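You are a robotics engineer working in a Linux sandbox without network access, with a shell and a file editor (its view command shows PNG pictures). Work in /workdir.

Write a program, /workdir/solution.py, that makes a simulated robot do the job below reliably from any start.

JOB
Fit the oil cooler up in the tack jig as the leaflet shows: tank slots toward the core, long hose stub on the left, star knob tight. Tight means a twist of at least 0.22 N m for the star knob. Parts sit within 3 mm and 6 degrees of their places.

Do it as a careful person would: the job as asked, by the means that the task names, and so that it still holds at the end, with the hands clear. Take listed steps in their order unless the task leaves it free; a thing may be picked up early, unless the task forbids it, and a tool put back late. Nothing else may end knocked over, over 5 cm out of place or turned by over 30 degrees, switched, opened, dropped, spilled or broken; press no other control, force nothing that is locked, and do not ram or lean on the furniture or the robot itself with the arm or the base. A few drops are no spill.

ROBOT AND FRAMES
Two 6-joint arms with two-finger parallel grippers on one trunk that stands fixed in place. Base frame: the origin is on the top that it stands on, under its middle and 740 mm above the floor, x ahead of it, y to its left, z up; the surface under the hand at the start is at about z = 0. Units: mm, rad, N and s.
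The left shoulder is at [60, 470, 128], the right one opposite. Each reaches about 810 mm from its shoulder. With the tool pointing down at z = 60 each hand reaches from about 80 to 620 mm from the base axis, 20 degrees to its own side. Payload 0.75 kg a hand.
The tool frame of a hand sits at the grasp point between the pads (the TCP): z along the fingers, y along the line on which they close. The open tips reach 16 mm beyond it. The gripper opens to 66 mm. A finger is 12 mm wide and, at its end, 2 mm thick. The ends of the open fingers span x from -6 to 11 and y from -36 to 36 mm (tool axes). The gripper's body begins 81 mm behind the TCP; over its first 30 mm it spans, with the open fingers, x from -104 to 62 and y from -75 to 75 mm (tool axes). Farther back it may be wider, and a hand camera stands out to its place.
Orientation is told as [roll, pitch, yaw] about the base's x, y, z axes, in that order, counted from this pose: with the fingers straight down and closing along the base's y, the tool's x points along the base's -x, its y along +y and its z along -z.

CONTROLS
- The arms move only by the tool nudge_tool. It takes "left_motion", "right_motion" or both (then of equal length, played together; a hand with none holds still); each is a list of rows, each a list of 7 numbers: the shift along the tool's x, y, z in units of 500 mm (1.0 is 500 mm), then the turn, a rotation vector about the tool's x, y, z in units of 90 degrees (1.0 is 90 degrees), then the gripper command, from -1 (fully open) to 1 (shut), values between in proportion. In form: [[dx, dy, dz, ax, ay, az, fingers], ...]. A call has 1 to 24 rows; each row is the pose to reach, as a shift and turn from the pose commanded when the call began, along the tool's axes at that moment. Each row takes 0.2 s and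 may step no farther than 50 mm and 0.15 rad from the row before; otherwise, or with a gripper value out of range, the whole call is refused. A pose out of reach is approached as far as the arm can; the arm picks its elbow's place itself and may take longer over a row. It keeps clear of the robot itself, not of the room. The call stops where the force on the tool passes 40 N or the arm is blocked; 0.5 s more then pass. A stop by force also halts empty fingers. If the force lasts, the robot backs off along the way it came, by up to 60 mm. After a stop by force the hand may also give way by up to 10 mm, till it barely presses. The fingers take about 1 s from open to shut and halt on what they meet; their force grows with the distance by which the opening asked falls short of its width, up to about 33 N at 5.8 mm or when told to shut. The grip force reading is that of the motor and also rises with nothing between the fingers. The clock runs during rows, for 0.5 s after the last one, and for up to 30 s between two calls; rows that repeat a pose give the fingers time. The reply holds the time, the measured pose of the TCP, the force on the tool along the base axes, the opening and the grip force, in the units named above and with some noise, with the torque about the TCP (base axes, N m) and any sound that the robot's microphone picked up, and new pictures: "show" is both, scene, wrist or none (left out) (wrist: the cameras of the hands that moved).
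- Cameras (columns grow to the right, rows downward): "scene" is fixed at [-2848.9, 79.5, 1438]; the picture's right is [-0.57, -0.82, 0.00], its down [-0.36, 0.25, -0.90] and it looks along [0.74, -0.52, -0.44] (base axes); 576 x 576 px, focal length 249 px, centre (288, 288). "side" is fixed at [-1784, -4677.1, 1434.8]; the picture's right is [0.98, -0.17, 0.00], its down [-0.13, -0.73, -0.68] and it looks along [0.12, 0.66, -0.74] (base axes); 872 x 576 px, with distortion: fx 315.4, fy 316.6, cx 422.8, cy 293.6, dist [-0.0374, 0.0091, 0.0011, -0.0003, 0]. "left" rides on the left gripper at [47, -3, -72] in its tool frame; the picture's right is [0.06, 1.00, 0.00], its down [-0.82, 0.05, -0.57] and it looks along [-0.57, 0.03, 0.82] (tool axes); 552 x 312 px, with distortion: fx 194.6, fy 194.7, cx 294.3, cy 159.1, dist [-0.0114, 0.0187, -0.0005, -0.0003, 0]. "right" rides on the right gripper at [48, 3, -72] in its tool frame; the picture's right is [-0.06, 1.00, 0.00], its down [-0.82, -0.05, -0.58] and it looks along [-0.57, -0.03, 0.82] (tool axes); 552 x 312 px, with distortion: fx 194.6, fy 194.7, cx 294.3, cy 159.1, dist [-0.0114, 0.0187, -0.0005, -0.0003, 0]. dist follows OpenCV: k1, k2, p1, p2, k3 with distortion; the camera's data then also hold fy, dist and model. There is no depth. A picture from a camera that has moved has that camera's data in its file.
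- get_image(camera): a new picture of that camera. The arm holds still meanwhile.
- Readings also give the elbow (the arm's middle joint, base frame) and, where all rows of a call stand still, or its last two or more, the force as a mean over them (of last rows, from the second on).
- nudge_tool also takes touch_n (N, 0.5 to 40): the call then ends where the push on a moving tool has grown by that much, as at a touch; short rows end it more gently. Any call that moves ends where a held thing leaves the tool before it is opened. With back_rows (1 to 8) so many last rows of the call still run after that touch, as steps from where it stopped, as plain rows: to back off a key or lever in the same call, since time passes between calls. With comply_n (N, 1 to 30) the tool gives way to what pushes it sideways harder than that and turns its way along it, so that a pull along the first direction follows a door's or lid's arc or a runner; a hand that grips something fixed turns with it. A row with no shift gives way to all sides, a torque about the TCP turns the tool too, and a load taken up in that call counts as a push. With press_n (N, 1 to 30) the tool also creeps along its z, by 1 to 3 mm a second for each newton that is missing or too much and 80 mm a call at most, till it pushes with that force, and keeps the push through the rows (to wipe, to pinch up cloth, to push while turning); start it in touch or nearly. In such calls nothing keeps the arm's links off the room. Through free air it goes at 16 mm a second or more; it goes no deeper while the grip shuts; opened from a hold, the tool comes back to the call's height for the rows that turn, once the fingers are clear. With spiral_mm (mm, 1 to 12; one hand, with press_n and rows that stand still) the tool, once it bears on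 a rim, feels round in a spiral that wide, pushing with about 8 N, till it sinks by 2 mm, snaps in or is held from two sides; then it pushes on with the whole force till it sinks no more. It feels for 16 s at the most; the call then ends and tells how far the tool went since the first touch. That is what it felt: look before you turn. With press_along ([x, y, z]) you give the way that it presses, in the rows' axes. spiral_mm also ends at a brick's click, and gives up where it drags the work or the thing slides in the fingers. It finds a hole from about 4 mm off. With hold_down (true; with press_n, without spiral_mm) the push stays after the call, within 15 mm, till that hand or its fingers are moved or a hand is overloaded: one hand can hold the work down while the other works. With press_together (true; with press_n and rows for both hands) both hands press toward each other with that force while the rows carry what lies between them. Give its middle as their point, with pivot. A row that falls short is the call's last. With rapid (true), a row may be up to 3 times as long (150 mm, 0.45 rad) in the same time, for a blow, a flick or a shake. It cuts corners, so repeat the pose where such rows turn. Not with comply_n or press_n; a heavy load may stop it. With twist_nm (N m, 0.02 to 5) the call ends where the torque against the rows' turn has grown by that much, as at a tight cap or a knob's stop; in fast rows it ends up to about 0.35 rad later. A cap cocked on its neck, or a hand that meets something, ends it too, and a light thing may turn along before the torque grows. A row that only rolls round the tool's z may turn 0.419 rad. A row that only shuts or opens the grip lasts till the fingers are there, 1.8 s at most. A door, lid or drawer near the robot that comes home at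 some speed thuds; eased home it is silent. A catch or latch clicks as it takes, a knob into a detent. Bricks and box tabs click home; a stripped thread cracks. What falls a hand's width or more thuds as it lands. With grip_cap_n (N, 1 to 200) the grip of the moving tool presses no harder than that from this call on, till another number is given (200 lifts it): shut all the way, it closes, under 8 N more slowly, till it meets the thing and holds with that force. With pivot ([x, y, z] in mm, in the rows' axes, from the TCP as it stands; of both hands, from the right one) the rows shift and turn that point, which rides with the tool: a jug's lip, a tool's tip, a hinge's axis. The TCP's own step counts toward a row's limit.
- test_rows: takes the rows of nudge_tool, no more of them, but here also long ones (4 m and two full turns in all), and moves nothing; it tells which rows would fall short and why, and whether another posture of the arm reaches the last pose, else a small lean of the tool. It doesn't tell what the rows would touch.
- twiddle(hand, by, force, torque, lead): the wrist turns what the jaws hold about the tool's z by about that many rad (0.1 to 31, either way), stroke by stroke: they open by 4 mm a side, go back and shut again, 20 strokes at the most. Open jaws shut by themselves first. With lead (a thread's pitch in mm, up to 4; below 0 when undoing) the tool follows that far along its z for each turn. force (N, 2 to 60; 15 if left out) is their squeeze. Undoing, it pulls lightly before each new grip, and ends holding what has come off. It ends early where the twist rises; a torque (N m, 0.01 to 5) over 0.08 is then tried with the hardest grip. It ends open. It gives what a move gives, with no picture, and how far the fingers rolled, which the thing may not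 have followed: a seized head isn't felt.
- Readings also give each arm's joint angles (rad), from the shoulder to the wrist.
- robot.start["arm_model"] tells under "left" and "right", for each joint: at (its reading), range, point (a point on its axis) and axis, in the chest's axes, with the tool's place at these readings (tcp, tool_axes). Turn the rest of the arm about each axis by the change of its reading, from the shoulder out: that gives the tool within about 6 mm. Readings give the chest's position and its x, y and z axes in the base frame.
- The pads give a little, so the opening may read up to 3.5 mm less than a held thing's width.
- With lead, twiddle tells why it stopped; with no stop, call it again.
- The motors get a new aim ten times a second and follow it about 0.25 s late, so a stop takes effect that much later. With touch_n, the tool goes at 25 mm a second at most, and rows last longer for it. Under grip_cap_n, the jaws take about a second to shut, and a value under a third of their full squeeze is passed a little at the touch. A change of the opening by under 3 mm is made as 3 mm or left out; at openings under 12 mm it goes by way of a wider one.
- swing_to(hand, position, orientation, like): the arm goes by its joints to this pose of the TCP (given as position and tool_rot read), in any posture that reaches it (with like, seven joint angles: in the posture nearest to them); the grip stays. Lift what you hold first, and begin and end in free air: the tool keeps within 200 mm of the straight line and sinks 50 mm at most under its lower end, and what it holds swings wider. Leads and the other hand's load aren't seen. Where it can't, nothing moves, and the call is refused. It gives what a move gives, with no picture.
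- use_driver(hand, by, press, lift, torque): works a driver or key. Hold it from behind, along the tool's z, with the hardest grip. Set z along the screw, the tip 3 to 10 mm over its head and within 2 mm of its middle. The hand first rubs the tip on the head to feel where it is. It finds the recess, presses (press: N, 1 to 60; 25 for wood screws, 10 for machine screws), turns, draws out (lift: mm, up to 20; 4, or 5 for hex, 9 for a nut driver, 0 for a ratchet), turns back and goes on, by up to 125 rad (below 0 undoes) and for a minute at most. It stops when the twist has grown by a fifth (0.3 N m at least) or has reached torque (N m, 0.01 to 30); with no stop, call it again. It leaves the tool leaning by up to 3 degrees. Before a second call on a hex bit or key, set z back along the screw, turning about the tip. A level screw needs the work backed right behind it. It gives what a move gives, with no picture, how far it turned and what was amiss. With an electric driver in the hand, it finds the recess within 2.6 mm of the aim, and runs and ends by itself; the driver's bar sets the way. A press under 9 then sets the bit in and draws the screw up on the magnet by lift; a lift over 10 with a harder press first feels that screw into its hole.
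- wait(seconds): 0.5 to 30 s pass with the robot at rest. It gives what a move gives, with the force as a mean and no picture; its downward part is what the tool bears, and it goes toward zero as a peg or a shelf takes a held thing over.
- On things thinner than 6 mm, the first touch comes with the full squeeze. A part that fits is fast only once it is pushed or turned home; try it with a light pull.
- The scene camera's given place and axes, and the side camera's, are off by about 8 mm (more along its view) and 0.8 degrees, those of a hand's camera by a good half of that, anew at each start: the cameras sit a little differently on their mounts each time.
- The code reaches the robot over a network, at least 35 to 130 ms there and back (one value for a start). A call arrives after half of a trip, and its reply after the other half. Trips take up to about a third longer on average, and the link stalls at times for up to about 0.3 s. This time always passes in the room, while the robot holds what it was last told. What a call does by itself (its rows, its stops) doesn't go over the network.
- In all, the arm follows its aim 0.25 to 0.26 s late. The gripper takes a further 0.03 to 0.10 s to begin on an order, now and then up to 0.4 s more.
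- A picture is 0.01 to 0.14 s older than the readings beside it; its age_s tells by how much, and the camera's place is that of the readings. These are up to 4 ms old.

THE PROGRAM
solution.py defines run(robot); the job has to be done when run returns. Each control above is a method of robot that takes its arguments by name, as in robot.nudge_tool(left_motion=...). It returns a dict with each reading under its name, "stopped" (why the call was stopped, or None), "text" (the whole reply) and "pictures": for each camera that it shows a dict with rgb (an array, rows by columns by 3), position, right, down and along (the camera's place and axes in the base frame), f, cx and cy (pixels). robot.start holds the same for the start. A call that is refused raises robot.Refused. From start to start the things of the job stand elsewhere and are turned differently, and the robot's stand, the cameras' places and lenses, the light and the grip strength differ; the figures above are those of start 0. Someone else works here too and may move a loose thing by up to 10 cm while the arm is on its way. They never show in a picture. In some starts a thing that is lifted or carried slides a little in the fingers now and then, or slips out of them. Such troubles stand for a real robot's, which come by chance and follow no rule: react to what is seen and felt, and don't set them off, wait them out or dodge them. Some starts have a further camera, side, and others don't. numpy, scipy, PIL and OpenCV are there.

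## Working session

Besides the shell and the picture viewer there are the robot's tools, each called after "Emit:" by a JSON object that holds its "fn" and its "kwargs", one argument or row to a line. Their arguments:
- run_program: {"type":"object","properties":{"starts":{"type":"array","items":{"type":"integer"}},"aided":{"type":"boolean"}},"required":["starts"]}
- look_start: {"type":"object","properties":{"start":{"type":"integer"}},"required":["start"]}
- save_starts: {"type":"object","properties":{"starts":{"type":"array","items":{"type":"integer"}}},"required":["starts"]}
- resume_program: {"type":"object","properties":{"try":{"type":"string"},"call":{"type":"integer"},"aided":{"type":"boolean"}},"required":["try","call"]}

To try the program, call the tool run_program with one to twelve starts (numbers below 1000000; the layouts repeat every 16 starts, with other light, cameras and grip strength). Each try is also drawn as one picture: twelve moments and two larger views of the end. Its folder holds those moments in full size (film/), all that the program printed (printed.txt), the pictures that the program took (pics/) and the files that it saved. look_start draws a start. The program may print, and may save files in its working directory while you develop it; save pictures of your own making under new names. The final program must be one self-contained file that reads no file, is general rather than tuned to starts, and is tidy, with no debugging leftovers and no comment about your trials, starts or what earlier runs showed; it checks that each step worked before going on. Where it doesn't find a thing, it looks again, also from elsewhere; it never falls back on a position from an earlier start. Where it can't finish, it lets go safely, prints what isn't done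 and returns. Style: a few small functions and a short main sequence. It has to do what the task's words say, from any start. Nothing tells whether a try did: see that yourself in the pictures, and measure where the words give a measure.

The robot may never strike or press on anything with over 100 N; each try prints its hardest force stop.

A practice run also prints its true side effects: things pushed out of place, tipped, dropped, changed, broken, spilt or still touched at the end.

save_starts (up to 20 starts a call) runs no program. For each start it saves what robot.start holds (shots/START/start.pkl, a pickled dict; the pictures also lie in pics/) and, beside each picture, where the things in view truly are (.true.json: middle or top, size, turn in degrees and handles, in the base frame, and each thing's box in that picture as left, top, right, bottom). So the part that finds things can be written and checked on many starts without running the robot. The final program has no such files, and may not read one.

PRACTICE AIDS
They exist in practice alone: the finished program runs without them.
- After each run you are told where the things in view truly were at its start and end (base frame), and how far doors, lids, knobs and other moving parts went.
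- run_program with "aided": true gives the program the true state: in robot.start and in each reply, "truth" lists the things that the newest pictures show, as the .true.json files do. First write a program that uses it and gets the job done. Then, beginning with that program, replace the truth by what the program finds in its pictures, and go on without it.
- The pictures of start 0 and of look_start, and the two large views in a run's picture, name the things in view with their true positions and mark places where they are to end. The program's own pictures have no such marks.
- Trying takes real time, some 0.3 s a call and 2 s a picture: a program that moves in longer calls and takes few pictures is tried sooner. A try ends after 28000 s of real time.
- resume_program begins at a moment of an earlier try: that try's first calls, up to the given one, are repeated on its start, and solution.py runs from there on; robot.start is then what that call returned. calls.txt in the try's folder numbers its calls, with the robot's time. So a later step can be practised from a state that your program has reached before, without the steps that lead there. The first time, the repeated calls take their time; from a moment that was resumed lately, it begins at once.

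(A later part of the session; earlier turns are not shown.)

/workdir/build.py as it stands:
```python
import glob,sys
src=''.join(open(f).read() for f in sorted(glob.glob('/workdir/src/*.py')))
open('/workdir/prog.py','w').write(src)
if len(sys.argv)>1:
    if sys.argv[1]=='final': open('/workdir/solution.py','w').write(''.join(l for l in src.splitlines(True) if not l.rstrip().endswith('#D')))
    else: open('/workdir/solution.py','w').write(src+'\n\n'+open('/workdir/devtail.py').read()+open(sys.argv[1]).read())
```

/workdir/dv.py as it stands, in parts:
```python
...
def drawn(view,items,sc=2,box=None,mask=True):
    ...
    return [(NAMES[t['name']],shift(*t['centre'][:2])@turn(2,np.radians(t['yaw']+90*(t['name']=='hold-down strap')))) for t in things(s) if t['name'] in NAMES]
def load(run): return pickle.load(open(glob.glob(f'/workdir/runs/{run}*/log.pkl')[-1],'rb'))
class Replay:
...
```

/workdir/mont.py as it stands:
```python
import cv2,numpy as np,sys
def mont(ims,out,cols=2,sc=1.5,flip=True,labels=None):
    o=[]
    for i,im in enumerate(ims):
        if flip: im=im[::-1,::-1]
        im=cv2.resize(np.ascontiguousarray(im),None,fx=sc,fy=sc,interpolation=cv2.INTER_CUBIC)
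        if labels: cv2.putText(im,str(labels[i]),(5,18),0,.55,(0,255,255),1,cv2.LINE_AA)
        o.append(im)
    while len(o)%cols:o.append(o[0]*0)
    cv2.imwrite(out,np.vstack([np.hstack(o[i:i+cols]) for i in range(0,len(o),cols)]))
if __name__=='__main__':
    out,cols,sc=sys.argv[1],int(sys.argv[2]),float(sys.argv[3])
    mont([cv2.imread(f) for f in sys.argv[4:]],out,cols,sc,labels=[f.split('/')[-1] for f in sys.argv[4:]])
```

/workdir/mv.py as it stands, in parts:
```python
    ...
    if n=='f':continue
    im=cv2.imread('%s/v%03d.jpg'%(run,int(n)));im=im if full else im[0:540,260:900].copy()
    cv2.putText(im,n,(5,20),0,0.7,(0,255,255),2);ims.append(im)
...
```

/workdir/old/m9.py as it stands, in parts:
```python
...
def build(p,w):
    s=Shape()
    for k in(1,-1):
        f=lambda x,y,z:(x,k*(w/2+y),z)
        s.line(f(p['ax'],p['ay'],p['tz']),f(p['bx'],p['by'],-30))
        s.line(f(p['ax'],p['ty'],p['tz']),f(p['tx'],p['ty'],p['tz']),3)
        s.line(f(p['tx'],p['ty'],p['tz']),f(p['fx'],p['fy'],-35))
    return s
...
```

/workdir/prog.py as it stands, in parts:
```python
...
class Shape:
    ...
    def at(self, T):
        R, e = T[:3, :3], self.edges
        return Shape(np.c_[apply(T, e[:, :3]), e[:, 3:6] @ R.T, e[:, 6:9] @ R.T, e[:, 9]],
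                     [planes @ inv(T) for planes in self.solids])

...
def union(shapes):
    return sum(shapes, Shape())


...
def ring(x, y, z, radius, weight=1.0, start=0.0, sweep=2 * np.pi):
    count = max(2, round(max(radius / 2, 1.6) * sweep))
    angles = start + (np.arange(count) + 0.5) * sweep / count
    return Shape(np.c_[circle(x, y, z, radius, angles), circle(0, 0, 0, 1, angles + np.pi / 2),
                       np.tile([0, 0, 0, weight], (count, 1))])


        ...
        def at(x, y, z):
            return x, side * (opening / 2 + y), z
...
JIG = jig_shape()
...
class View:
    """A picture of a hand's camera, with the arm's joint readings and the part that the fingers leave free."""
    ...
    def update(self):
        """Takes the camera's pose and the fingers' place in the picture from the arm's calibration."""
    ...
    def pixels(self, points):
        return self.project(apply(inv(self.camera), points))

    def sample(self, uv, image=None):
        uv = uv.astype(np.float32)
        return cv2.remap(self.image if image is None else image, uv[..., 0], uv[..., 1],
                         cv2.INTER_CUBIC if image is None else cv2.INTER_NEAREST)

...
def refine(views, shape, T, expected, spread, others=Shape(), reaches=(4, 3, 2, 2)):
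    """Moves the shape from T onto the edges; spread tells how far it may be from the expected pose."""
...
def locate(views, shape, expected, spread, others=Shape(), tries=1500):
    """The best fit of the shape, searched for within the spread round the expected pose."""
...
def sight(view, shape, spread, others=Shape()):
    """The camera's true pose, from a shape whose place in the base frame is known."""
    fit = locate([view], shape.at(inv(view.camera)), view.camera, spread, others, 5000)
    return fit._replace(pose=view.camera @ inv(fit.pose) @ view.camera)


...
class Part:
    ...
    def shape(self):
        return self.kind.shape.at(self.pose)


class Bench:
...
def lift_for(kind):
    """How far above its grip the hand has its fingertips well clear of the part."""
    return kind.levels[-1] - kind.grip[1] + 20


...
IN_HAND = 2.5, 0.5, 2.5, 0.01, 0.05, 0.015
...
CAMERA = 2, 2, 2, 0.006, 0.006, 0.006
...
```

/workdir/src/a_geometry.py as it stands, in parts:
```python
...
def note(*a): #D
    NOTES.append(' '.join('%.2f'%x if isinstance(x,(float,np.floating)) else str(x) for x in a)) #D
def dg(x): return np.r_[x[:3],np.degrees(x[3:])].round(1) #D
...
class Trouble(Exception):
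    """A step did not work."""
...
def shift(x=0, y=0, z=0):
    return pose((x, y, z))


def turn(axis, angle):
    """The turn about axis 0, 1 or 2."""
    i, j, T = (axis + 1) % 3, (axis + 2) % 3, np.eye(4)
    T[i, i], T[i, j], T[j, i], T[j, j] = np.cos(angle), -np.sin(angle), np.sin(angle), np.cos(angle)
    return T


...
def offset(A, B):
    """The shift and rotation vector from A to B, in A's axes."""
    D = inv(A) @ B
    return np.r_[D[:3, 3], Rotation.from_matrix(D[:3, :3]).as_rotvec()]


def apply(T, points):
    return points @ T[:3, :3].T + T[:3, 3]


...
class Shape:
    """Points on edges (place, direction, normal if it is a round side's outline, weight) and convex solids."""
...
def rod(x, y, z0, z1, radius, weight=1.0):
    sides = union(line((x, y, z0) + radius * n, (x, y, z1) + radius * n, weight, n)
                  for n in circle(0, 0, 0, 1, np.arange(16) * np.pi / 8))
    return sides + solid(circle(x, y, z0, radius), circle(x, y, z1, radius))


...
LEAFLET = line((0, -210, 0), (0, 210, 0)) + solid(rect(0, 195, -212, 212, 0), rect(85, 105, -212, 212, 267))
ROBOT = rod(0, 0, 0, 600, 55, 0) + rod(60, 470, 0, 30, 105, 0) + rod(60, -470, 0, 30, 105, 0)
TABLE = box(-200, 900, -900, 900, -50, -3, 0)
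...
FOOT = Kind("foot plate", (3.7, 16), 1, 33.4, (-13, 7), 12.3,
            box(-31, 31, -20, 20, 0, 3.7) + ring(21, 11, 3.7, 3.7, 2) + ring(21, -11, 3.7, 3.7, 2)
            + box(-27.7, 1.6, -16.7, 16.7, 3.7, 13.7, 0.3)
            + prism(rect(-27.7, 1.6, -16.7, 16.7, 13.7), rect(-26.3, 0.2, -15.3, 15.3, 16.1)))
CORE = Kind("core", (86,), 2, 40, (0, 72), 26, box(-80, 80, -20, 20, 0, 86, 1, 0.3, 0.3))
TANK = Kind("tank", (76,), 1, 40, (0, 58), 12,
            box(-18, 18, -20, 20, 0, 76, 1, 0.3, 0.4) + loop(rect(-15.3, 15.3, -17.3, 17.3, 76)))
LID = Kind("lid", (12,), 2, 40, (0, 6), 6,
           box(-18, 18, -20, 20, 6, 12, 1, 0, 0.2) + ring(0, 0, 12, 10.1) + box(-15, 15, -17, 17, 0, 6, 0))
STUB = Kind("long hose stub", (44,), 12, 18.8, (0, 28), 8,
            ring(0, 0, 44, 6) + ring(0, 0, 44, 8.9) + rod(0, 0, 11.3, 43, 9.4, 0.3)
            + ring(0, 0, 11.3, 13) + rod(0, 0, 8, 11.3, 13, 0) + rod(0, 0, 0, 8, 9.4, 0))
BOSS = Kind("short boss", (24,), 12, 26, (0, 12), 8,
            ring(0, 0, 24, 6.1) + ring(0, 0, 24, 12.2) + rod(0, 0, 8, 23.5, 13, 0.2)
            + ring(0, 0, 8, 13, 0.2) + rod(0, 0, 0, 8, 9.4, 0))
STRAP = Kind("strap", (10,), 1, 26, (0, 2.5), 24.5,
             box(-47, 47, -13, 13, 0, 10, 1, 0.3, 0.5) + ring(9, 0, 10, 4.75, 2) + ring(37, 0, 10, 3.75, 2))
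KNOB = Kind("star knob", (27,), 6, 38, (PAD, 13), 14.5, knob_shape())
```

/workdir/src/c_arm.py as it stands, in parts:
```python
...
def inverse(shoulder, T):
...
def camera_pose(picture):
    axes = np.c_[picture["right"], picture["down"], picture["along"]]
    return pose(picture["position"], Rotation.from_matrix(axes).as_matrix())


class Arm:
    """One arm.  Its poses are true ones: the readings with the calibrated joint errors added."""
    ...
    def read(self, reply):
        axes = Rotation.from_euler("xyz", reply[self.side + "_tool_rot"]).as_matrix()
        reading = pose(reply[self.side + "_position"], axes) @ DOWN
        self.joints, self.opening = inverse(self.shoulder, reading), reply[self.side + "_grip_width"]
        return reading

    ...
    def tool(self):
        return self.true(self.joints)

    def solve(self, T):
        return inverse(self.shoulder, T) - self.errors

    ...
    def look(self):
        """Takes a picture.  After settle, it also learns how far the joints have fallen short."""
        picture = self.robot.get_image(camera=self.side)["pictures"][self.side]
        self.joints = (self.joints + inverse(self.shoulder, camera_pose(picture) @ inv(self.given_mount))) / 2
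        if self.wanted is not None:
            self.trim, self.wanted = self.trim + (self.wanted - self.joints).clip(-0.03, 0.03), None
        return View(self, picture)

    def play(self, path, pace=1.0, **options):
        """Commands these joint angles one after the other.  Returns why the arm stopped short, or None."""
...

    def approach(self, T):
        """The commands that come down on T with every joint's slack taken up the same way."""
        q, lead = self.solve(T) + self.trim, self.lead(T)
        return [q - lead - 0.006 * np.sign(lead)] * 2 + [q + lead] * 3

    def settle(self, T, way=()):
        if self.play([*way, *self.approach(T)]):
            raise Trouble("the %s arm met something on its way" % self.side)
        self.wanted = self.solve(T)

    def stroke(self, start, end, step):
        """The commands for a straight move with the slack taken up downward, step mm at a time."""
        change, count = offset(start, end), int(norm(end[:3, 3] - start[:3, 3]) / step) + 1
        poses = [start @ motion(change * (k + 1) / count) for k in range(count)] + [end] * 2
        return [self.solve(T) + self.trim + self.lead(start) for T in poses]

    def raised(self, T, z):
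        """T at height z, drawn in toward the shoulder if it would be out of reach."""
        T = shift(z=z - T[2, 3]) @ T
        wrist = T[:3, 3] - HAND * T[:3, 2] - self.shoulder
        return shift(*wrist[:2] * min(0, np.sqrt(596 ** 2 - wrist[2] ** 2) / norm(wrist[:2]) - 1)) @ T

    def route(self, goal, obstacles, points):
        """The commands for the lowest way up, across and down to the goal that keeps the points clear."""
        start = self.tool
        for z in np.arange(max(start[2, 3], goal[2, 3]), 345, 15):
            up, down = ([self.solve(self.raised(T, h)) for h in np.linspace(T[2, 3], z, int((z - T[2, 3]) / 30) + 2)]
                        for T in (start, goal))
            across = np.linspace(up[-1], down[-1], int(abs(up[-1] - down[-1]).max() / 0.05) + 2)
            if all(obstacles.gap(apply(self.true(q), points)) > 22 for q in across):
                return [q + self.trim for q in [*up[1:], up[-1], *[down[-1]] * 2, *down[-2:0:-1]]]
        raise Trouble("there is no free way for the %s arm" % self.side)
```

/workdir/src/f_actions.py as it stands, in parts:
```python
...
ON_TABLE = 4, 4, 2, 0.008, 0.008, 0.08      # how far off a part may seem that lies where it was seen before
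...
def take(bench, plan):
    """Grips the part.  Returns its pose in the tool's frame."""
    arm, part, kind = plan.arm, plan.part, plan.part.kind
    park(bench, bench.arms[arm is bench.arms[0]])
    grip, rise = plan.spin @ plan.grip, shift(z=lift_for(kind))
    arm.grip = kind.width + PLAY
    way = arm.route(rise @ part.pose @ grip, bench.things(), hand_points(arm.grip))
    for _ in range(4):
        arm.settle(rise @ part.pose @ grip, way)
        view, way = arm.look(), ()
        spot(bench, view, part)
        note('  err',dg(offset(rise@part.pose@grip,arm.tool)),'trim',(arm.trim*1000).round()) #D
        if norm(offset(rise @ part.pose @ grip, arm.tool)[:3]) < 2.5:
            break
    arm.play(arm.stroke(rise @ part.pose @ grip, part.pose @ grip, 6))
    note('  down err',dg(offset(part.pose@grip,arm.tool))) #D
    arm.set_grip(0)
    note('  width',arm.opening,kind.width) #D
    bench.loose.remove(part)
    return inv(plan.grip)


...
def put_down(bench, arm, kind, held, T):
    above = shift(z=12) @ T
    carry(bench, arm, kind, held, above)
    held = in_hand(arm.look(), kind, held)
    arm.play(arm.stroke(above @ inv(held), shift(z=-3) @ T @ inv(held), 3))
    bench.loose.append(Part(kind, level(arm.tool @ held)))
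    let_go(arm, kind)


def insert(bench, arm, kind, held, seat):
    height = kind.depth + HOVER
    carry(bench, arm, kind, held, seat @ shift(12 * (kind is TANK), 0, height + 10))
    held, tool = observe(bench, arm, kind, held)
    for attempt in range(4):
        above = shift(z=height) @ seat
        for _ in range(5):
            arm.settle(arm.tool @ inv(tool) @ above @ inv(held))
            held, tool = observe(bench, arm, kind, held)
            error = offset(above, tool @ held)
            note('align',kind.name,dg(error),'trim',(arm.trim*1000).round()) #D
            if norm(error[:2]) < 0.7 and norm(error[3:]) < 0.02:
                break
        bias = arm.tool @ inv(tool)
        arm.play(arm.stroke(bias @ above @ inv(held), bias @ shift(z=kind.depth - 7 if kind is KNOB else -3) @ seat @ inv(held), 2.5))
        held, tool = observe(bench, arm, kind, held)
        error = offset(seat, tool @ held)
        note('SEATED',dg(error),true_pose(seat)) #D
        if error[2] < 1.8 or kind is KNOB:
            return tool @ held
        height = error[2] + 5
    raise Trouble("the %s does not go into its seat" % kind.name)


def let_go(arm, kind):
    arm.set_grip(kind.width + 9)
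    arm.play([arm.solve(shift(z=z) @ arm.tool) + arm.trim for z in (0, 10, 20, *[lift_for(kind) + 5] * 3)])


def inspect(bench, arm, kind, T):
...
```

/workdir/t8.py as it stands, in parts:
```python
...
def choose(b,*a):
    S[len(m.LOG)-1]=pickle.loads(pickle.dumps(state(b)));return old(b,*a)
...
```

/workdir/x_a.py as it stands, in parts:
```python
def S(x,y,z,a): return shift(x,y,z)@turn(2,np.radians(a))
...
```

View /workdir/tmp/m.png

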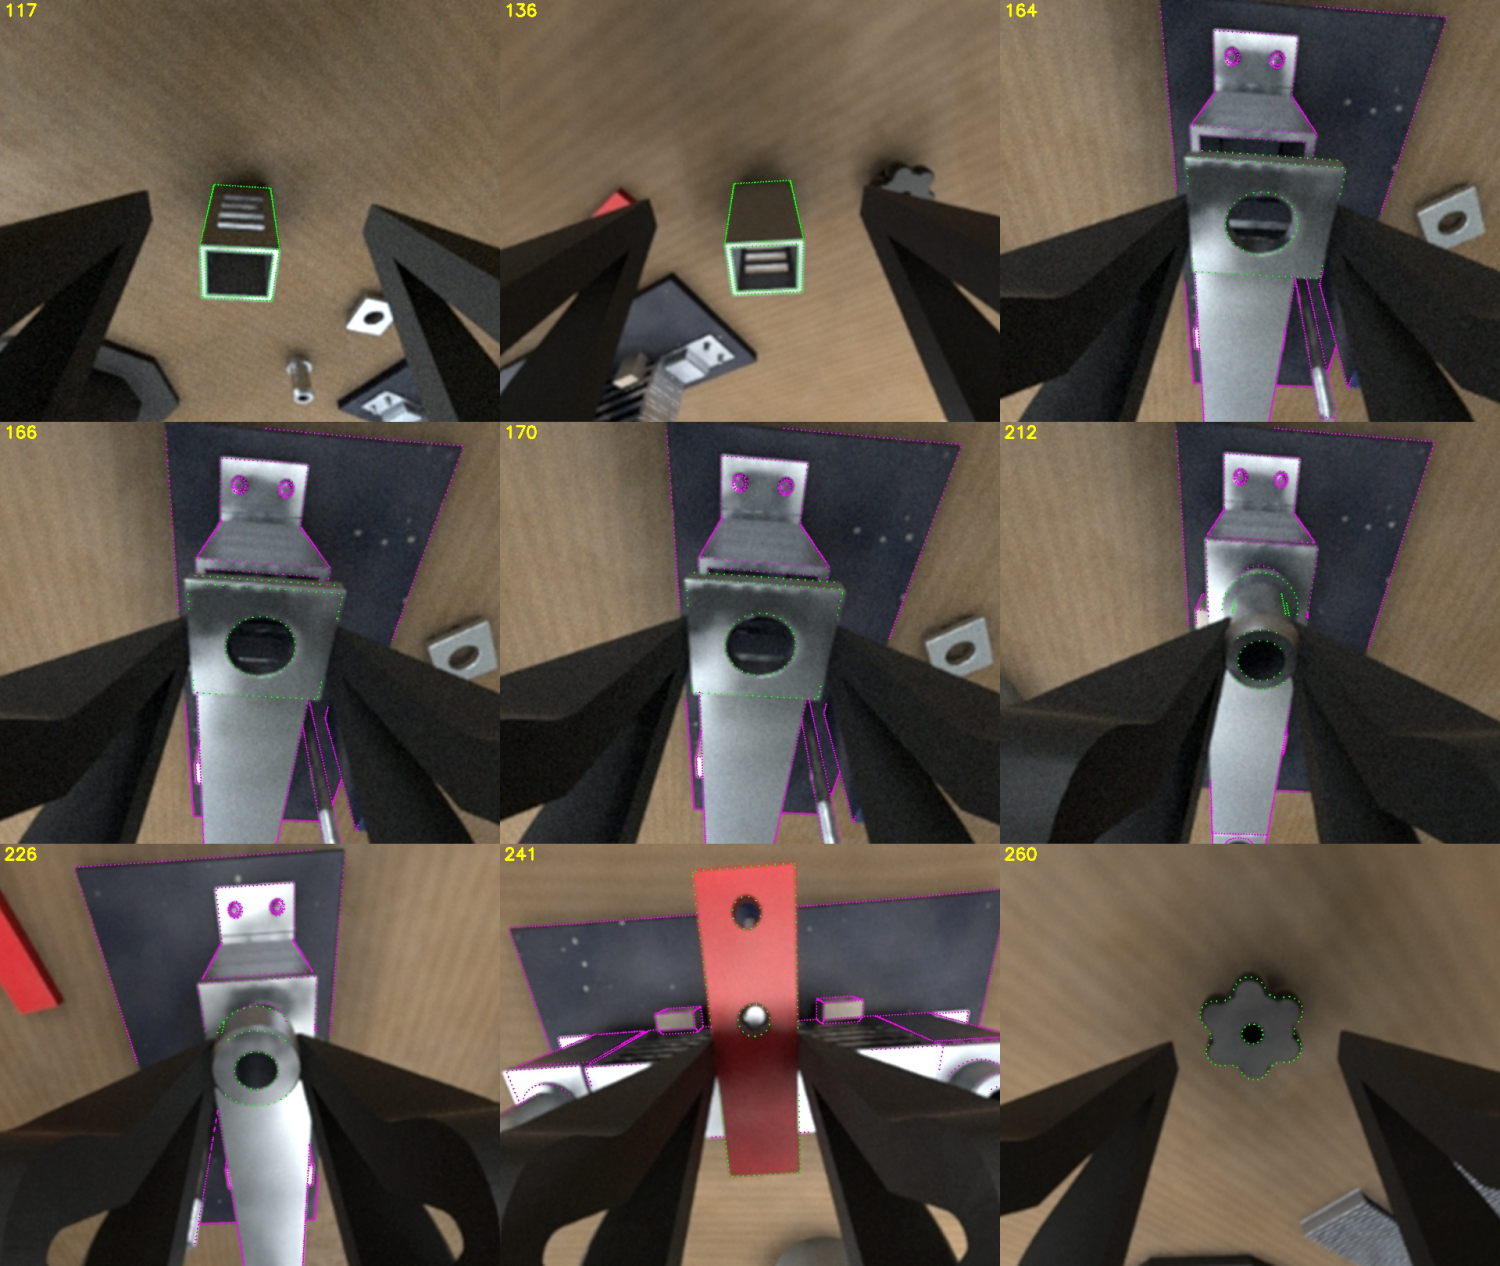

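```bash
cd /workdir && python3 - <<'E'
p='src/c_arm.py';s=open(p).read()
s=s.replace('''            self.trim, self.wanted = self.trim + (self.wanted - self.joints).clip(-0.03, 0.03), None
''','''            short, self.wanted = (self.wanted - self.joints).clip(-0.03, 0.03), None
            self.trim = self.trim + short - 0.4 * short.clip(-0.003, 0.003)
''')
a=s.index('    def approach(');b=s.index('    def raised(')
s=s[:a]+'''    def settle(self, T, way=()):
        """Comes down on T slowly, with every joint's slack taken up the same way."""
        q, lead = self.solve(T) + self.trim, self.lead(T)
        back = self.solve(shift(z=4) @ T) + self.trim - 0.003 * np.sign(lead)
        if self.play([*way, *[back - 1.5 * lead] * 3, *np.linspace(back, q, 4) + lead, q + lead]):
            raise Trouble("the %s arm met something on its way" % self.side)
        self.wanted = self.solve(T)

    def sink(self, T, depth, step):
        """Goes straight down from T, step mm at a time.  It stops early where the hand no longer follows."""
        lead, done = self.trim + self.lead(T), 0
        for reach in np.linspace(0, depth, int(np.ceil(depth / step / 5)) + 1)[1:]:
            drops = [*np.linspace(done, reach, 6)[1:], reach]
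            if self.play([self.solve(shift(z=-z) @ T) + lead for z in drops]) or self.tool[2, 3] > T[2, 3] - reach + 5:
                return
            done = reach

'''+s[b:]
s=s.replace('''        for z in np.arange(max(start[2, 3], goal[2, 3]), 345, 15):
''','''        for margin, z in product((22, 2), np.arange(max(start[2, 3], goal[2, 3]), 345, 15)):
''').replace("points)) > 22 for q in across","points)) > margin for q in across")
open(p,'w').write(s)
p='src/a_geometry.py';s=open(p).read()
s=s.replace("ROBOT = rod(0, 0, 0, 600, 55, 0)","ROBOT = rod(0, 0, 0, 600, 68, 0)")
open(p,'w').write(s)
p='src/f_actions.py';s=open(p).read()
s=s.replace("arm.play(arm.stroke(rise @ part.pose @ grip, part.pose @ grip, 6))","arm.sink(rise @ part.pose @ grip, lift_for(kind), 4)")
s=s.replace("arm.play(arm.stroke(above @ inv(held), shift(z=-3) @ T @ inv(held), 3))","arm.sink(above @ inv(held), 16, 3.5)")
s=s.replace("""        bias = arm.tool @ inv(tool)
        arm.play(arm.stroke(bias @ above @ inv(held), bias @ shift(z=kind.depth - 7 if kind is KNOB else -3) @ seat @ inv(held), 2.5))
""","""        arm.sink(arm.tool @ inv(tool) @ above @ inv(held), 13 if kind is KNOB else height + 4.5, 2.6)
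""")
open(p,'w').write(s)
E
cat >> devtail.py <<'E'
def restore(robot,blob):
    import base64,zlib
    d=pickle.loads(zlib.decompress(base64.b64decode(blob)));b=Bench.__new__(Bench);b.arms=[]
    for x in d['arms']:
        a=Arm.__new__(Arm);a.__dict__.update(x);a.robot=robot;b.arms.append(a)
    K={k.name:k for k in(FOOT,CORE,TANK,LID,STUB,BOSS,STRAP,KNOB)}
    def part(n,T,r): p=Part(K[n],T);p.read=r;return p
    b.jig=d['jig'];b.leaflet=Shape(*d['leaflet']);b.loose=[part(*p) for p in d['loose']];b.fitted=[part(*p) for p in d['fitted']]
    return b
E
python3 - <<'E'
p='/workdir/build.py';s=open(p).read()
s=s.replace("+open(sys.argv[1]).read())","+blob+open(sys.argv[1]).read())").replace("if len(sys.argv)>1:","""blob=''
if len(sys.argv)>2:
    import pickle,base64,zlib
    blob='BLOB=%r\\n'%base64.b64encode(zlib.compress(pickle.dumps(pickle.load(open(glob.glob('/workdir/runs/%s*/states.pkl'%sys.argv[2])[0],'rb'))[int(sys.argv[3])])))
if len(sys.argv)>1:""")
open(p,'w').write(s)
E
cat > x_k.py <<'E'
@dev
def run(robot):
    b=restore(robot,BLOB);kind=KNOB;seat=b.jig@shift(42,0,108)@turn(2,np.pi/2)
    for _ in range(5):
        plan=choose(b,kind,seat);arm=plan.arm
        held=take(b,plan)
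        if plan.goal is seat: break
        put_down(b,arm,kind,held,plan.goal)
    T=insert(b,arm,kind,held,seat)
    for i in range(4):
        r=robot.twiddle(hand=arm.side,by=12,force=20,torque=0.35,lead=1.25);arm.aim=arm.read(r)
        v=arm.look();T=inspect(b,arm,KNOB,shift(z=arm.tool[2,3]-28-seat[2,3])@seat);note('knob',r['t'],dg(offset(seat,T)),arm.tool[:3,3],arm.joints,arm.opening)
        if 'tight' in r['text'] or r['stopped']:break
    let_go(arm,CORE)
E
python3 build.py x_k.py 012 254; cat > t9.py <<'E'
from dv import *
log=load('012');S=pickle.load(open('runs/012_start1/states.pkl','rb'));d=S[254]
def view(i):
    n,k,o=log[i];s=k['camera'];a=Arm.__new__(Arm);a.__dict__.update(d['arms'][s=='right']);p=o['pictures'][s]
    a.joints=inverse(a.shoulder,camera_pose(p)@inv(a.given_mount));a.opening=log[i-1][2][s+'_grip_width'];return View(a,p)
def stripes(v,T,x,z0,z1):
    y, z = np.meshgrid(np.arange(-9, 10, 3.0), np.arange(z0, z1, 1.5))
    P = apply(T, np.dstack([np.full_like(y, x), y, z]));pr = np.log(v.sample(v.pixels(P)).mean((1, 2)) + 10)
    pr -= np.polyval(np.polyfit(z[:, 0], pr, 2), z[:, 0]);return 2*abs(np.mean(np.exp(2j*np.pi*z[:,0]/12)*pr))
for i,T in((117,(360,448,-149)),(120,(360,448,-149)),(136,(348.6,-204.5,151)),(138,(348.6,-204.5,151))):
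    v=view(i);T=locate([v],TANK.shape,shift(*T[:2])@turn(2,np.radians(T[2])),ON_TABLE).pose
    e=(inv(T)@v.camera)[:3,3]
    if e[0]<0:T=T@turn(2,np.pi)
    print(i,(inv(T)@v.camera)[:3,3],'near %.2f far %.2f far-top %.2f'%(stripes(v,T,18.3,14,62),stripes(v,T,-15.3,14,62),stripes(v,T,-15.3,38,62)))
E
python3 t9.py
```

```text
117 [104.82   1.51 201.98] near 0.48 far 0.15 far-top 0.01
120 [ 43.86   2.28 178.51] near 0.01 far 0.16 far-top 0.13
136 [103.35  -2.05 203.87] near 0.00 far 0.34 far-top 0.54
138 [ 43.28  -2.86 183.47] near 0.00 far 0.54 far-top 0.55
```

Emit:
{"fn": "resume_program", "kwargs": {
  "try": "012_start1",
  "call": 254,
  "aided": true
}}

```text
start 1: the program ran to its end; ended at 884 s after 46 calls; force stops 0; side effects: none; picture: runs/013_start1/film.png
truly, at the start (base frame, mm): small core middle [475.0, 343.0, 43.0], turned -154.0 degrees; hold-down strap middle [397.0, -81.0, 5.0], turned -172.0 degrees; foot plate middle [148.0, 229.0, 8.0], turned -147.0 degrees; slotted tank middle [359.0, 449.0, 38.0], turned -149.0 degrees; tank lid middle [340.0, 292.0, 6.0], turned 108.0 degrees; foot plate middle [470.0, -144.0, 8.0], turned 105.0 degrees; slotted tank middle [349.0, -204.0, 38.0], turned -29.0 degrees; tank lid middle [389.0, 97.0, 6.0], turned 36.0 degrees; long hose stub middle [243.0, 299.0, 22.0], turned 146.0 degrees; short threaded boss middle [482.0, -246.0, 12.0], turned -165.0 degrees; star knob middle [317.0, -288.0, 14.0], turned -134.0 degrees; tack jig middle [271.0, 50.0, 61.0], turned -90.0 degrees; leaflet middle [700.0, 76.0, 133.0], turned -99.0 degrees
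truly, at the end (base frame, mm): small core middle [248.0, 50.0, 55.0], turned 90.0 degrees; hold-down strap middle [281.0, 51.0, 103.0], turned -91.0 degrees; foot plate middle [249.0, 162.0, 20.0], turned 91.0 degrees; slotted tank middle [249.0, 149.0, 54.0], turned 91.0 degrees; tank lid middle [250.0, 150.0, 92.0], turned 91.0 degrees; foot plate middle [248.0, -62.0, 20.0], turned -90.0 degrees; slotted tank middle [248.0, -49.0, 54.0], turned -90.0 degrees; tank lid middle [248.0, -48.0, 92.0], turned 90.0 degrees; long hose stub middle [250.0, 150.0, 112.0], turned 86.0 degrees; short threaded boss middle [248.0, -48.0, 102.0], turned -104.0 degrees; star knob middle [290.0, 50.0, 124.0], turned 67.0 degrees; tack jig middle [270.0, 50.0, 61.0], turned -90.0 degrees; wide fin middle [247.0, -495.0, 5.0], turned -90.0 degrees; wide fin middle [332.0, -495.0, 5.0], turned -90.0 degrees; narrow fin middle [407.0, -495.0, 5.0], turned -90.0 degrees; long bar middle [460.0, -495.0, 5.0], turned -90.0 degrees
t 883.6 calls 47 cpu 24
```

```bash
cd /workdir && cat runs/013*/notes.txt | cut -c1-260
```

```text
#4 spot star knob right q 0.47 86 moved [-1.7  0.3 -0.5 -0.  -0.1  0.5] at [ 316.01 -290.13   -0.55] ('star knob', [317.0, -288.0, 14.0], -134.0)
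#4   err [ 1.3 -1.3 -0.8  0.7  0.7  1. ] trim [-0.  0. -5. -8.  6.  1.]
#6   down err [ 1.7 -0.4 -0.4  0.2  0.2  0.1]
#7   width 36.60 38
#10   held q 0.37 65 [-0.5 -0.1 -0.1 -0.  -1.7  0. ] w 36.60
#17 spot star knob left q 0.34 86 moved [ 0.1 -1.9 -1.4 -0.  -0.1  0.5] at [156.37 -67.63  -1.42] ('star knob', [153.0, -68.0, 14.0], -45.0)
#17   err [-0.3  0.4  1.2 -0.5  0.1  0.5] trim [  2.  -8.  -5. -11.   7.   3.]
#19   down err [-1.4  0.8  0.2 -0.5 -0.   0.1]
#20   width 36.60 38
#22   held q 0.44 67 [-1.2 -0.2  0.2  0.1 -1.5 -0.3] w 36.60 scene q 0.51 406 [-1.4  0.1  0.6  0.2  0.3 -0.1]
#24   held q 0.42 67 [-0.3 -0.  -0.3 -0.1  0.1 -0.1] w 36.60 scene q 0.48 394 [-1.6  0.   0.9  0.1  0.4 -0.1]
#24 align star knob [-1.5  0.3 -0.3  0.1  0.2 -0.3] trim [  1. -11.   4.  -6.   1.  -1.]
#26   held q 0.47 67 [ 0.1 -0.   0.1  0.  -0.1 -0.2] w 36.60 scene q 0.49 388 [-1.7  0.2  0.8  0.1  0.3 -0. ]
#26 align star knob [ 0.4 -0.7 -1.   0.1 -0.1  0.1] trim [  0. -12.   4.  -6.   0.   2.]
#28   held q 0.41 67 [ 0.3  0.   0.2 -0.1 -0.3 -0.1] w 36.60 scene q 0.52 396 [-1.6  0.1  0.7  0.1  0.4  0. ]
#28 align star knob [ 0.7  0.6  0.9  0.1 -0.6 -0.1] trim [  1. -13.   7.  -6.  -6.   3.]
#30   held q 0.47 67 [ 0. -0.  0.  0.  0.  0.] w 36.60 scene q 0.50 386 [-1.8  0.2  0.9  0.1  0.4 -0. ]
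#30 align star knob [-0.2 -0.2 -1.  -0.   0.3  0.1] trim [  0. -11.   0.  -5.   2.   2.]
#32   held q 0.42 67 [-0.1  0.  -0.1 -0.   0.1 -0.1] w 36.60 scene q 0.46 385 [-1.8  0.   0.9  0.1  0.3 -0. ]
#32 SEATED [ 0.5 -1.4 11.1 -0.2 -0.1 -0.1] ('star knob', [292.0, 53.0, 136.0], -90.0)
#33    [33 twiddle] None ['fingers rolled: 6.877', 'strokes: 5']
#35 after q 0.28 0.47 [-1.3 -2.2 -1.6  0.3 -0.2 -0. ] ('star knob', [290.0, 50.0, 128.0], -122.0)
#35 knob 714.40 [-1.3 -2.2 11.5  0.3 -0.2 -0. ] [291.88  51.55 149.09] [-1.07  0.41  1.27  0.01  1.45  2.62] 65.70
#36    [36 twiddle] None ['fingers rolled: 8.325', 'strokes: 7']
#38 after q 0.22 0.47 [-0.1  1.2  1.  -0.1 -0.1  0.1] ('star knob', [290.0, 50.0, 126.0], 119.0)
#38 knob 781.80 [-0.1  1.2  3.8 -0.1 -0.1  0.1] [292.1   51.33 138.87] [-1.07  0.42  1.29  0.01  1.42  2.7 ] 61.80
#39    [39 twiddle] None ['fingers rolled: 12.008', 'strokes: 5']
#41 after q 0.21 0.57 [-0.7  2.9  1.9 -0.5 -0.2  0.5] ('star knob', [290.0, 50.0, 124.0], 156.0)
#41 knob 847.40 [-0.7  2.9 -1.8 -0.5 -0.2  0.5] [293.24  52.03 132.38] [-1.06  0.42  1.3   0.01  1.4   2.1 ] 65.70
#42    [42 twiddle] the arm has no room for the strokes ['fingers rolled: 1.553', 'strokes: 4', 'stopped: the arm has no room for the strokes']
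#44 after q 0.14 0.44 [ 0.1  0.  -0.2 -0.1  0.  -0.2] ('star knob', [290.0, 50.0, 124.0], 67.0)
#44 knob 878.90 [ 0.1  0.  -7.4 -0.1  0.  -0.2] [293.09  50.33 128.74] [-1.06  0.43  1.31  0.    1.39  2.6 ] 38.40
```

```bash
cd /workdir && cat > crop.py <<'E'
import sys,cv2,glob,numpy as np,pickle
# crop.py run x0 x1 y0 y1 scale n... raw crops with gamma
run=glob.glob('/workdir/runs/%s*'%sys.argv[1])[0];x0,x1,y0,y1,sc=map(int,sys.argv[2:7]);log=pickle.load(open(run+'/log.pkl','rb'));ims=[]
for n in sys.argv[7:]:
    if n[0]=='v': im=cv2.resize(cv2.imread('%s/v%03d.jpg'%(run,int(n[1:])))[2*y0:2*y1,2*x0:2*x1],None,fx=sc/2,fy=sc/2,interpolation=cv2.INTER_CUBIC)
    else:
        im=list(log[int(n)][2]['pictures'].values())[0]['rgb'][y0:y1,x0:x1,::-1]
        im=cv2.resize((255*(im/max(np.percentile(im,99),1)).clip(0,1)**.6).astype(np.uint8),None,fx=sc,fy=sc,interpolation=cv2.INTER_CUBIC)
    cv2.putText(im,n,(5,20),0,0.7,(0,255,255),2);ims.append(im)
c=max(1,1500//ims[0].shape[1]);c=min(c,len(ims))
while len(ims)%c:ims.append(ims[0]*0)
cv2.imwrite('/workdir/tmp/m.png',np.vstack([np.hstack(ims[i:i+c]) for i in range(0,len(ims),c)]))
E
python3 crop.py 013 230 355 90 215 4 17 v17 30 v30 35 38
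```

```text
(no output)
```

View /workdir/tmp/m.png

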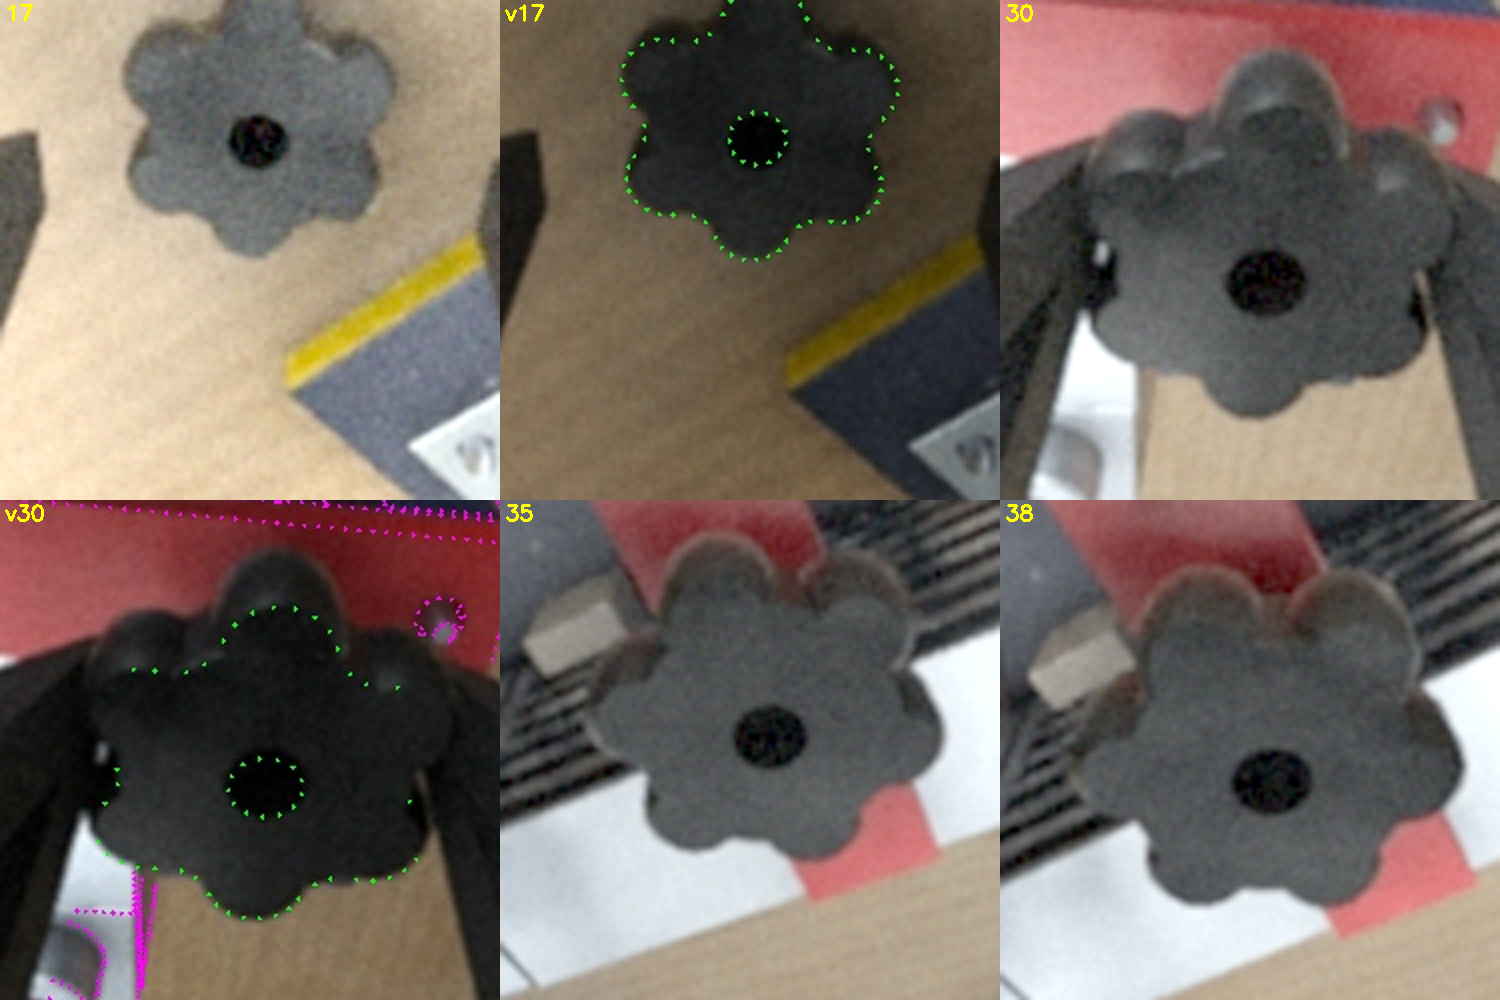

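```bash
cd /workdir && cat > t10.py <<'E'
from dv import *
import prog
from scipy.optimize import minimize
d=pickle.load(open('runs/012_start1/states.pkl','rb'))[254];log=load('013')
K={k.name:k for k in(FOOT,CORE,TANK,LID,STUB,BOSS,STRAP,KNOB)}
work=JIG.at(d['jig'])+union(K[n].shape.at(T) for n,T,_ in d['fitted'])
def view(i):
    n,k,o=log[i];s=k['camera'];a=Arm.__new__(Arm);a.__dict__.update(d['arms'][s=='right']);p=o['pictures'][s]
    a.joints=inverse(a.shoulder,camera_pose(p)@inv(a.given_mount));a.opening=log[i-1][2][s+'_grip_width'];return View(a,p)
def knob(p):
    c,r,R,zt,zb,h=p
    def rim(z,w): return union((ring(c,0,z,r,w,-1.35,2.7)+ring(0,0,z,R,w,0.42,0.21)).at(turn(2,k*np.pi/3)) for k in range(6))
    return rim(zt,.5)+rim(zb,.5)+ring(0,0,zt,h,2)+rod(0,0,zb,zt,R-.3,0)+union(rod(c,0,zb,zt,r-.1,0).at(turn(2,k*np.pi/3)) for k in range(6))
D=[]
for i in(17,22,26,30,32,35,38,41,44):
    t=[t for t in (log[i][2]['truth']) if t['name']=='star knob'][0]
    T=d['jig']@shift(t['centre'][0]-248.5,t['centre'][1]-50,t['centre'][2]-14)@turn(2,np.radians(t['yaw']))
    if i>33:T[:2,3]=(d['jig']@shift(42))[:2,3]
    v=view(i);f=sight(v,work,CAMERA,KNOB.shape.at(T));v.camera=f.pose;D.append((i,v,T));print(i,t['centre'],t['yaw'],t.get('size'),round(f.quality,2))
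def cost(p,pr=0):
    s=knob(p);c=0
    for i,v,T in D:
        f=refine([v],s,T,T,(.5,.5,.5,.01,.01,.1),reaches=(3,2,1.5));c-=f.quality
        if pr:
            g=locate([v],s,T,IN_HAND if 20<i<33 else ON_TABLE);print(i,round(f.quality,2),dg(offset(T,f.pose)),'free',round(g.quality,2),(g.pose-T)[:3,3],dg(offset(T,g.pose))[3:])
    return c
if __name__=='__main__':
  p=np.array([15,5.8,16,27.5,15,4]);r=minimize(cost,p,method='Nelder-Mead',options=dict(maxfev=250,initial_simplex=np.vstack([p,p+np.diag([.5,.4,.5,-.8,1.5,-.3])])))
  print(r.x,r.fun,cost(p));cost(r.x,1)
  mont([drawn(v,[(knob(r.x),refine([v],knob(r.x),T,T,(.5,.5,.5,.01,.01,.1)).pose)],4,(230,355,80,205),False) for i,v,T in [D[k] for k in(0,3,4,5,6,8)]],'tmp/m.png',3,1,False)
E
python3 t10.py
```

```text
17 [153.0, -68.0, 14.0] -45.0 [42.0, 38.0, 27.0] 0.55
22 [290.0, 49.0, 154.0] -91.0 [42.0, 38.0, 27.0] 0.52
26 [291.0, 53.0, 143.0] -90.0 [42.0, 38.0, 27.0] 0.49
30 [290.0, 53.0, 143.0] -90.0 [42.0, 38.0, 27.0] 0.5
32 [292.0, 53.0, 136.0] -90.0 [42.0, 38.0, 27.0] 0.47Traceback (most recent call last):
  File "/workdir/t10.py", line 19, in <module>
    v=view(i);f=sight(v,work,CAMERA,KNOB.shape.at(T));v.camera=f.pose;D.append((i,v,T));print(i,t['centre'],t['yaw'],t.get('size'),round(f.quality,2))
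  File "/workdir/t10.py", line 9, in view
    a.joints=inverse(a.shoulder,camera_pose(p)@inv(a.given_mount));a.opening=log[i-1][2][s+'_grip_width'];return View(a,p)
                                                                             ~~~~~~~~~~~^^^^^^^^^^^^^^^^^
KeyError: 'left_grip_width'
```

View /workdir/tmp/m.png

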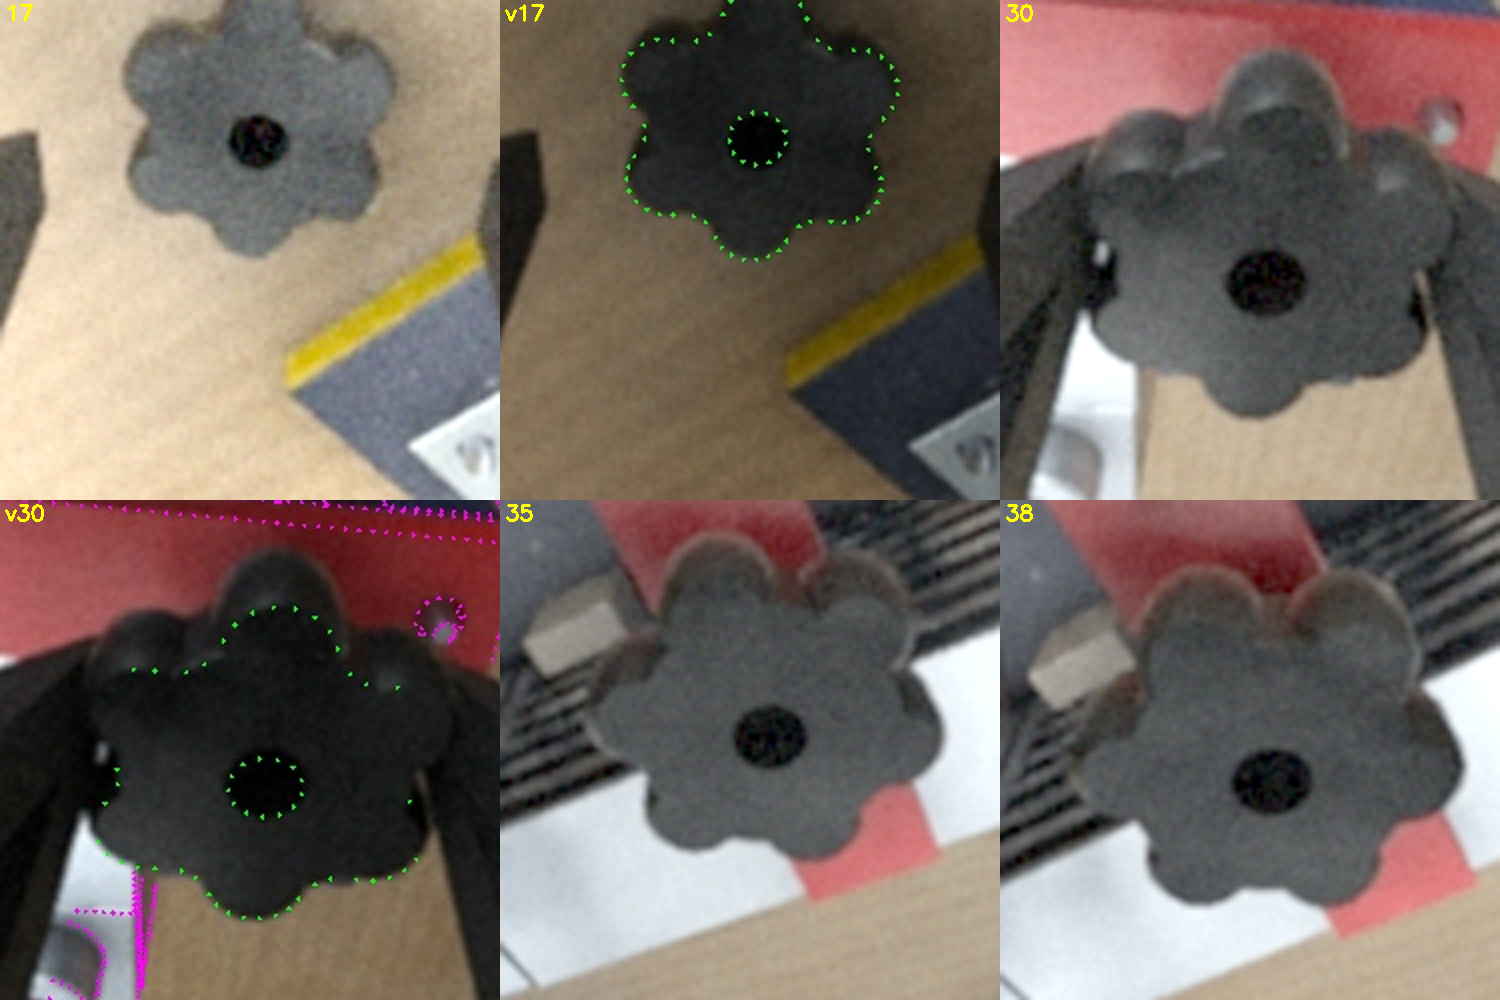

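```bash
cd /workdir && sed -i "s/a.opening=log\[i-1\]\[2\]\[s+'_grip_width'\]/a.opening=[o[2][s+'_grip_width'] for o in log[:i] if s+'_grip_width' in o[2]][-1]/; s/t\['centre'\]\[2\]-14/t['centre'][2]-13.5/; s/for i in(17,22,26,30,32,35,38,41,44)/for i in(17,22,26,30,32,35,38,41)/; s/(0,3,4,5,6,8)/(0,3,4,5,6,7)/" t10.py && python3 t10.py
```

```text
17 [153.0, -68.0, 14.0] -45.0 [42.0, 38.0, 27.0] 0.55
22 [290.0, 49.0, 154.0] -91.0 [42.0, 38.0, 27.0] 0.52
26 [291.0, 53.0, 143.0] -90.0 [42.0, 38.0, 27.0] 0.49
30 [290.0, 53.0, 143.0] -90.0 [42.0, 38.0, 27.0] 0.5
32 [292.0, 53.0, 136.0] -90.0 [42.0, 38.0, 27.0] 0.47
35 [290.0, 50.0, 128.0] -122.0 [42.0, 38.0, 27.0] 0.47
38 [290.0, 50.0, 126.0] 119.0 [42.0, 38.0, 27.0] 0.47
41 [290.0, 50.0, 124.0] 156.0 [42.0, 38.0, 27.0] 0.57
[14.97  4.73 16.82 26.58 16.73  4.26] -3.2866392817680805 -2.004436391245612
17 0.31 [ 0.1  0.2  0.1 -0.1  0.1 -0.1] free 0.37 [ 0.65 -0.35 -0.79] [-0.   0.   0.6]
22 0.5 [ 0.4  0.2  0.3 -0.1  0.3  0.2] free 0.55 [ 0.18 -0.61  0.15] [-0.2  0.2  0.1]
26 0.44 [ 0.   0.   0.2 -0.  -0.1 -0.5] free 0.54 [-0.   -0.05  0.51] [-0.  -0.6 -0.1]
30 0.35 [ 0.3  0.4  0.3 -0.2  0.1 -0.7] free 0.49 [ 0.37 -0.62  0.53] [-0.2 -0.9 -0.1]
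32 0.4 [-0.1 -0.3  0.   0.2 -0.2 -0. ] free 0.5 [-0.27 -0.1   0.06] [ 0.1 -0.8 -0.1]
35 0.43 [ 0.4 -0.2  0.1  0.1  0.2 -0.7] free 0.52 [-0.74 -0.27 -0.38] [ 0.  -0.  -0.5]
38 0.39 [ 0.1  0.6  0.3 -0.4  0.1 -0.5] free 0.48 [-1.1  -0.13 -0.22] [-0.   0.  -0.5]
41 0.46 [ 0.3  0.4  0.3 -0.3  0.3  0.2] free 0.52 [-0.81 -0.33  0.03] [-0.1  0.   0.2]
```

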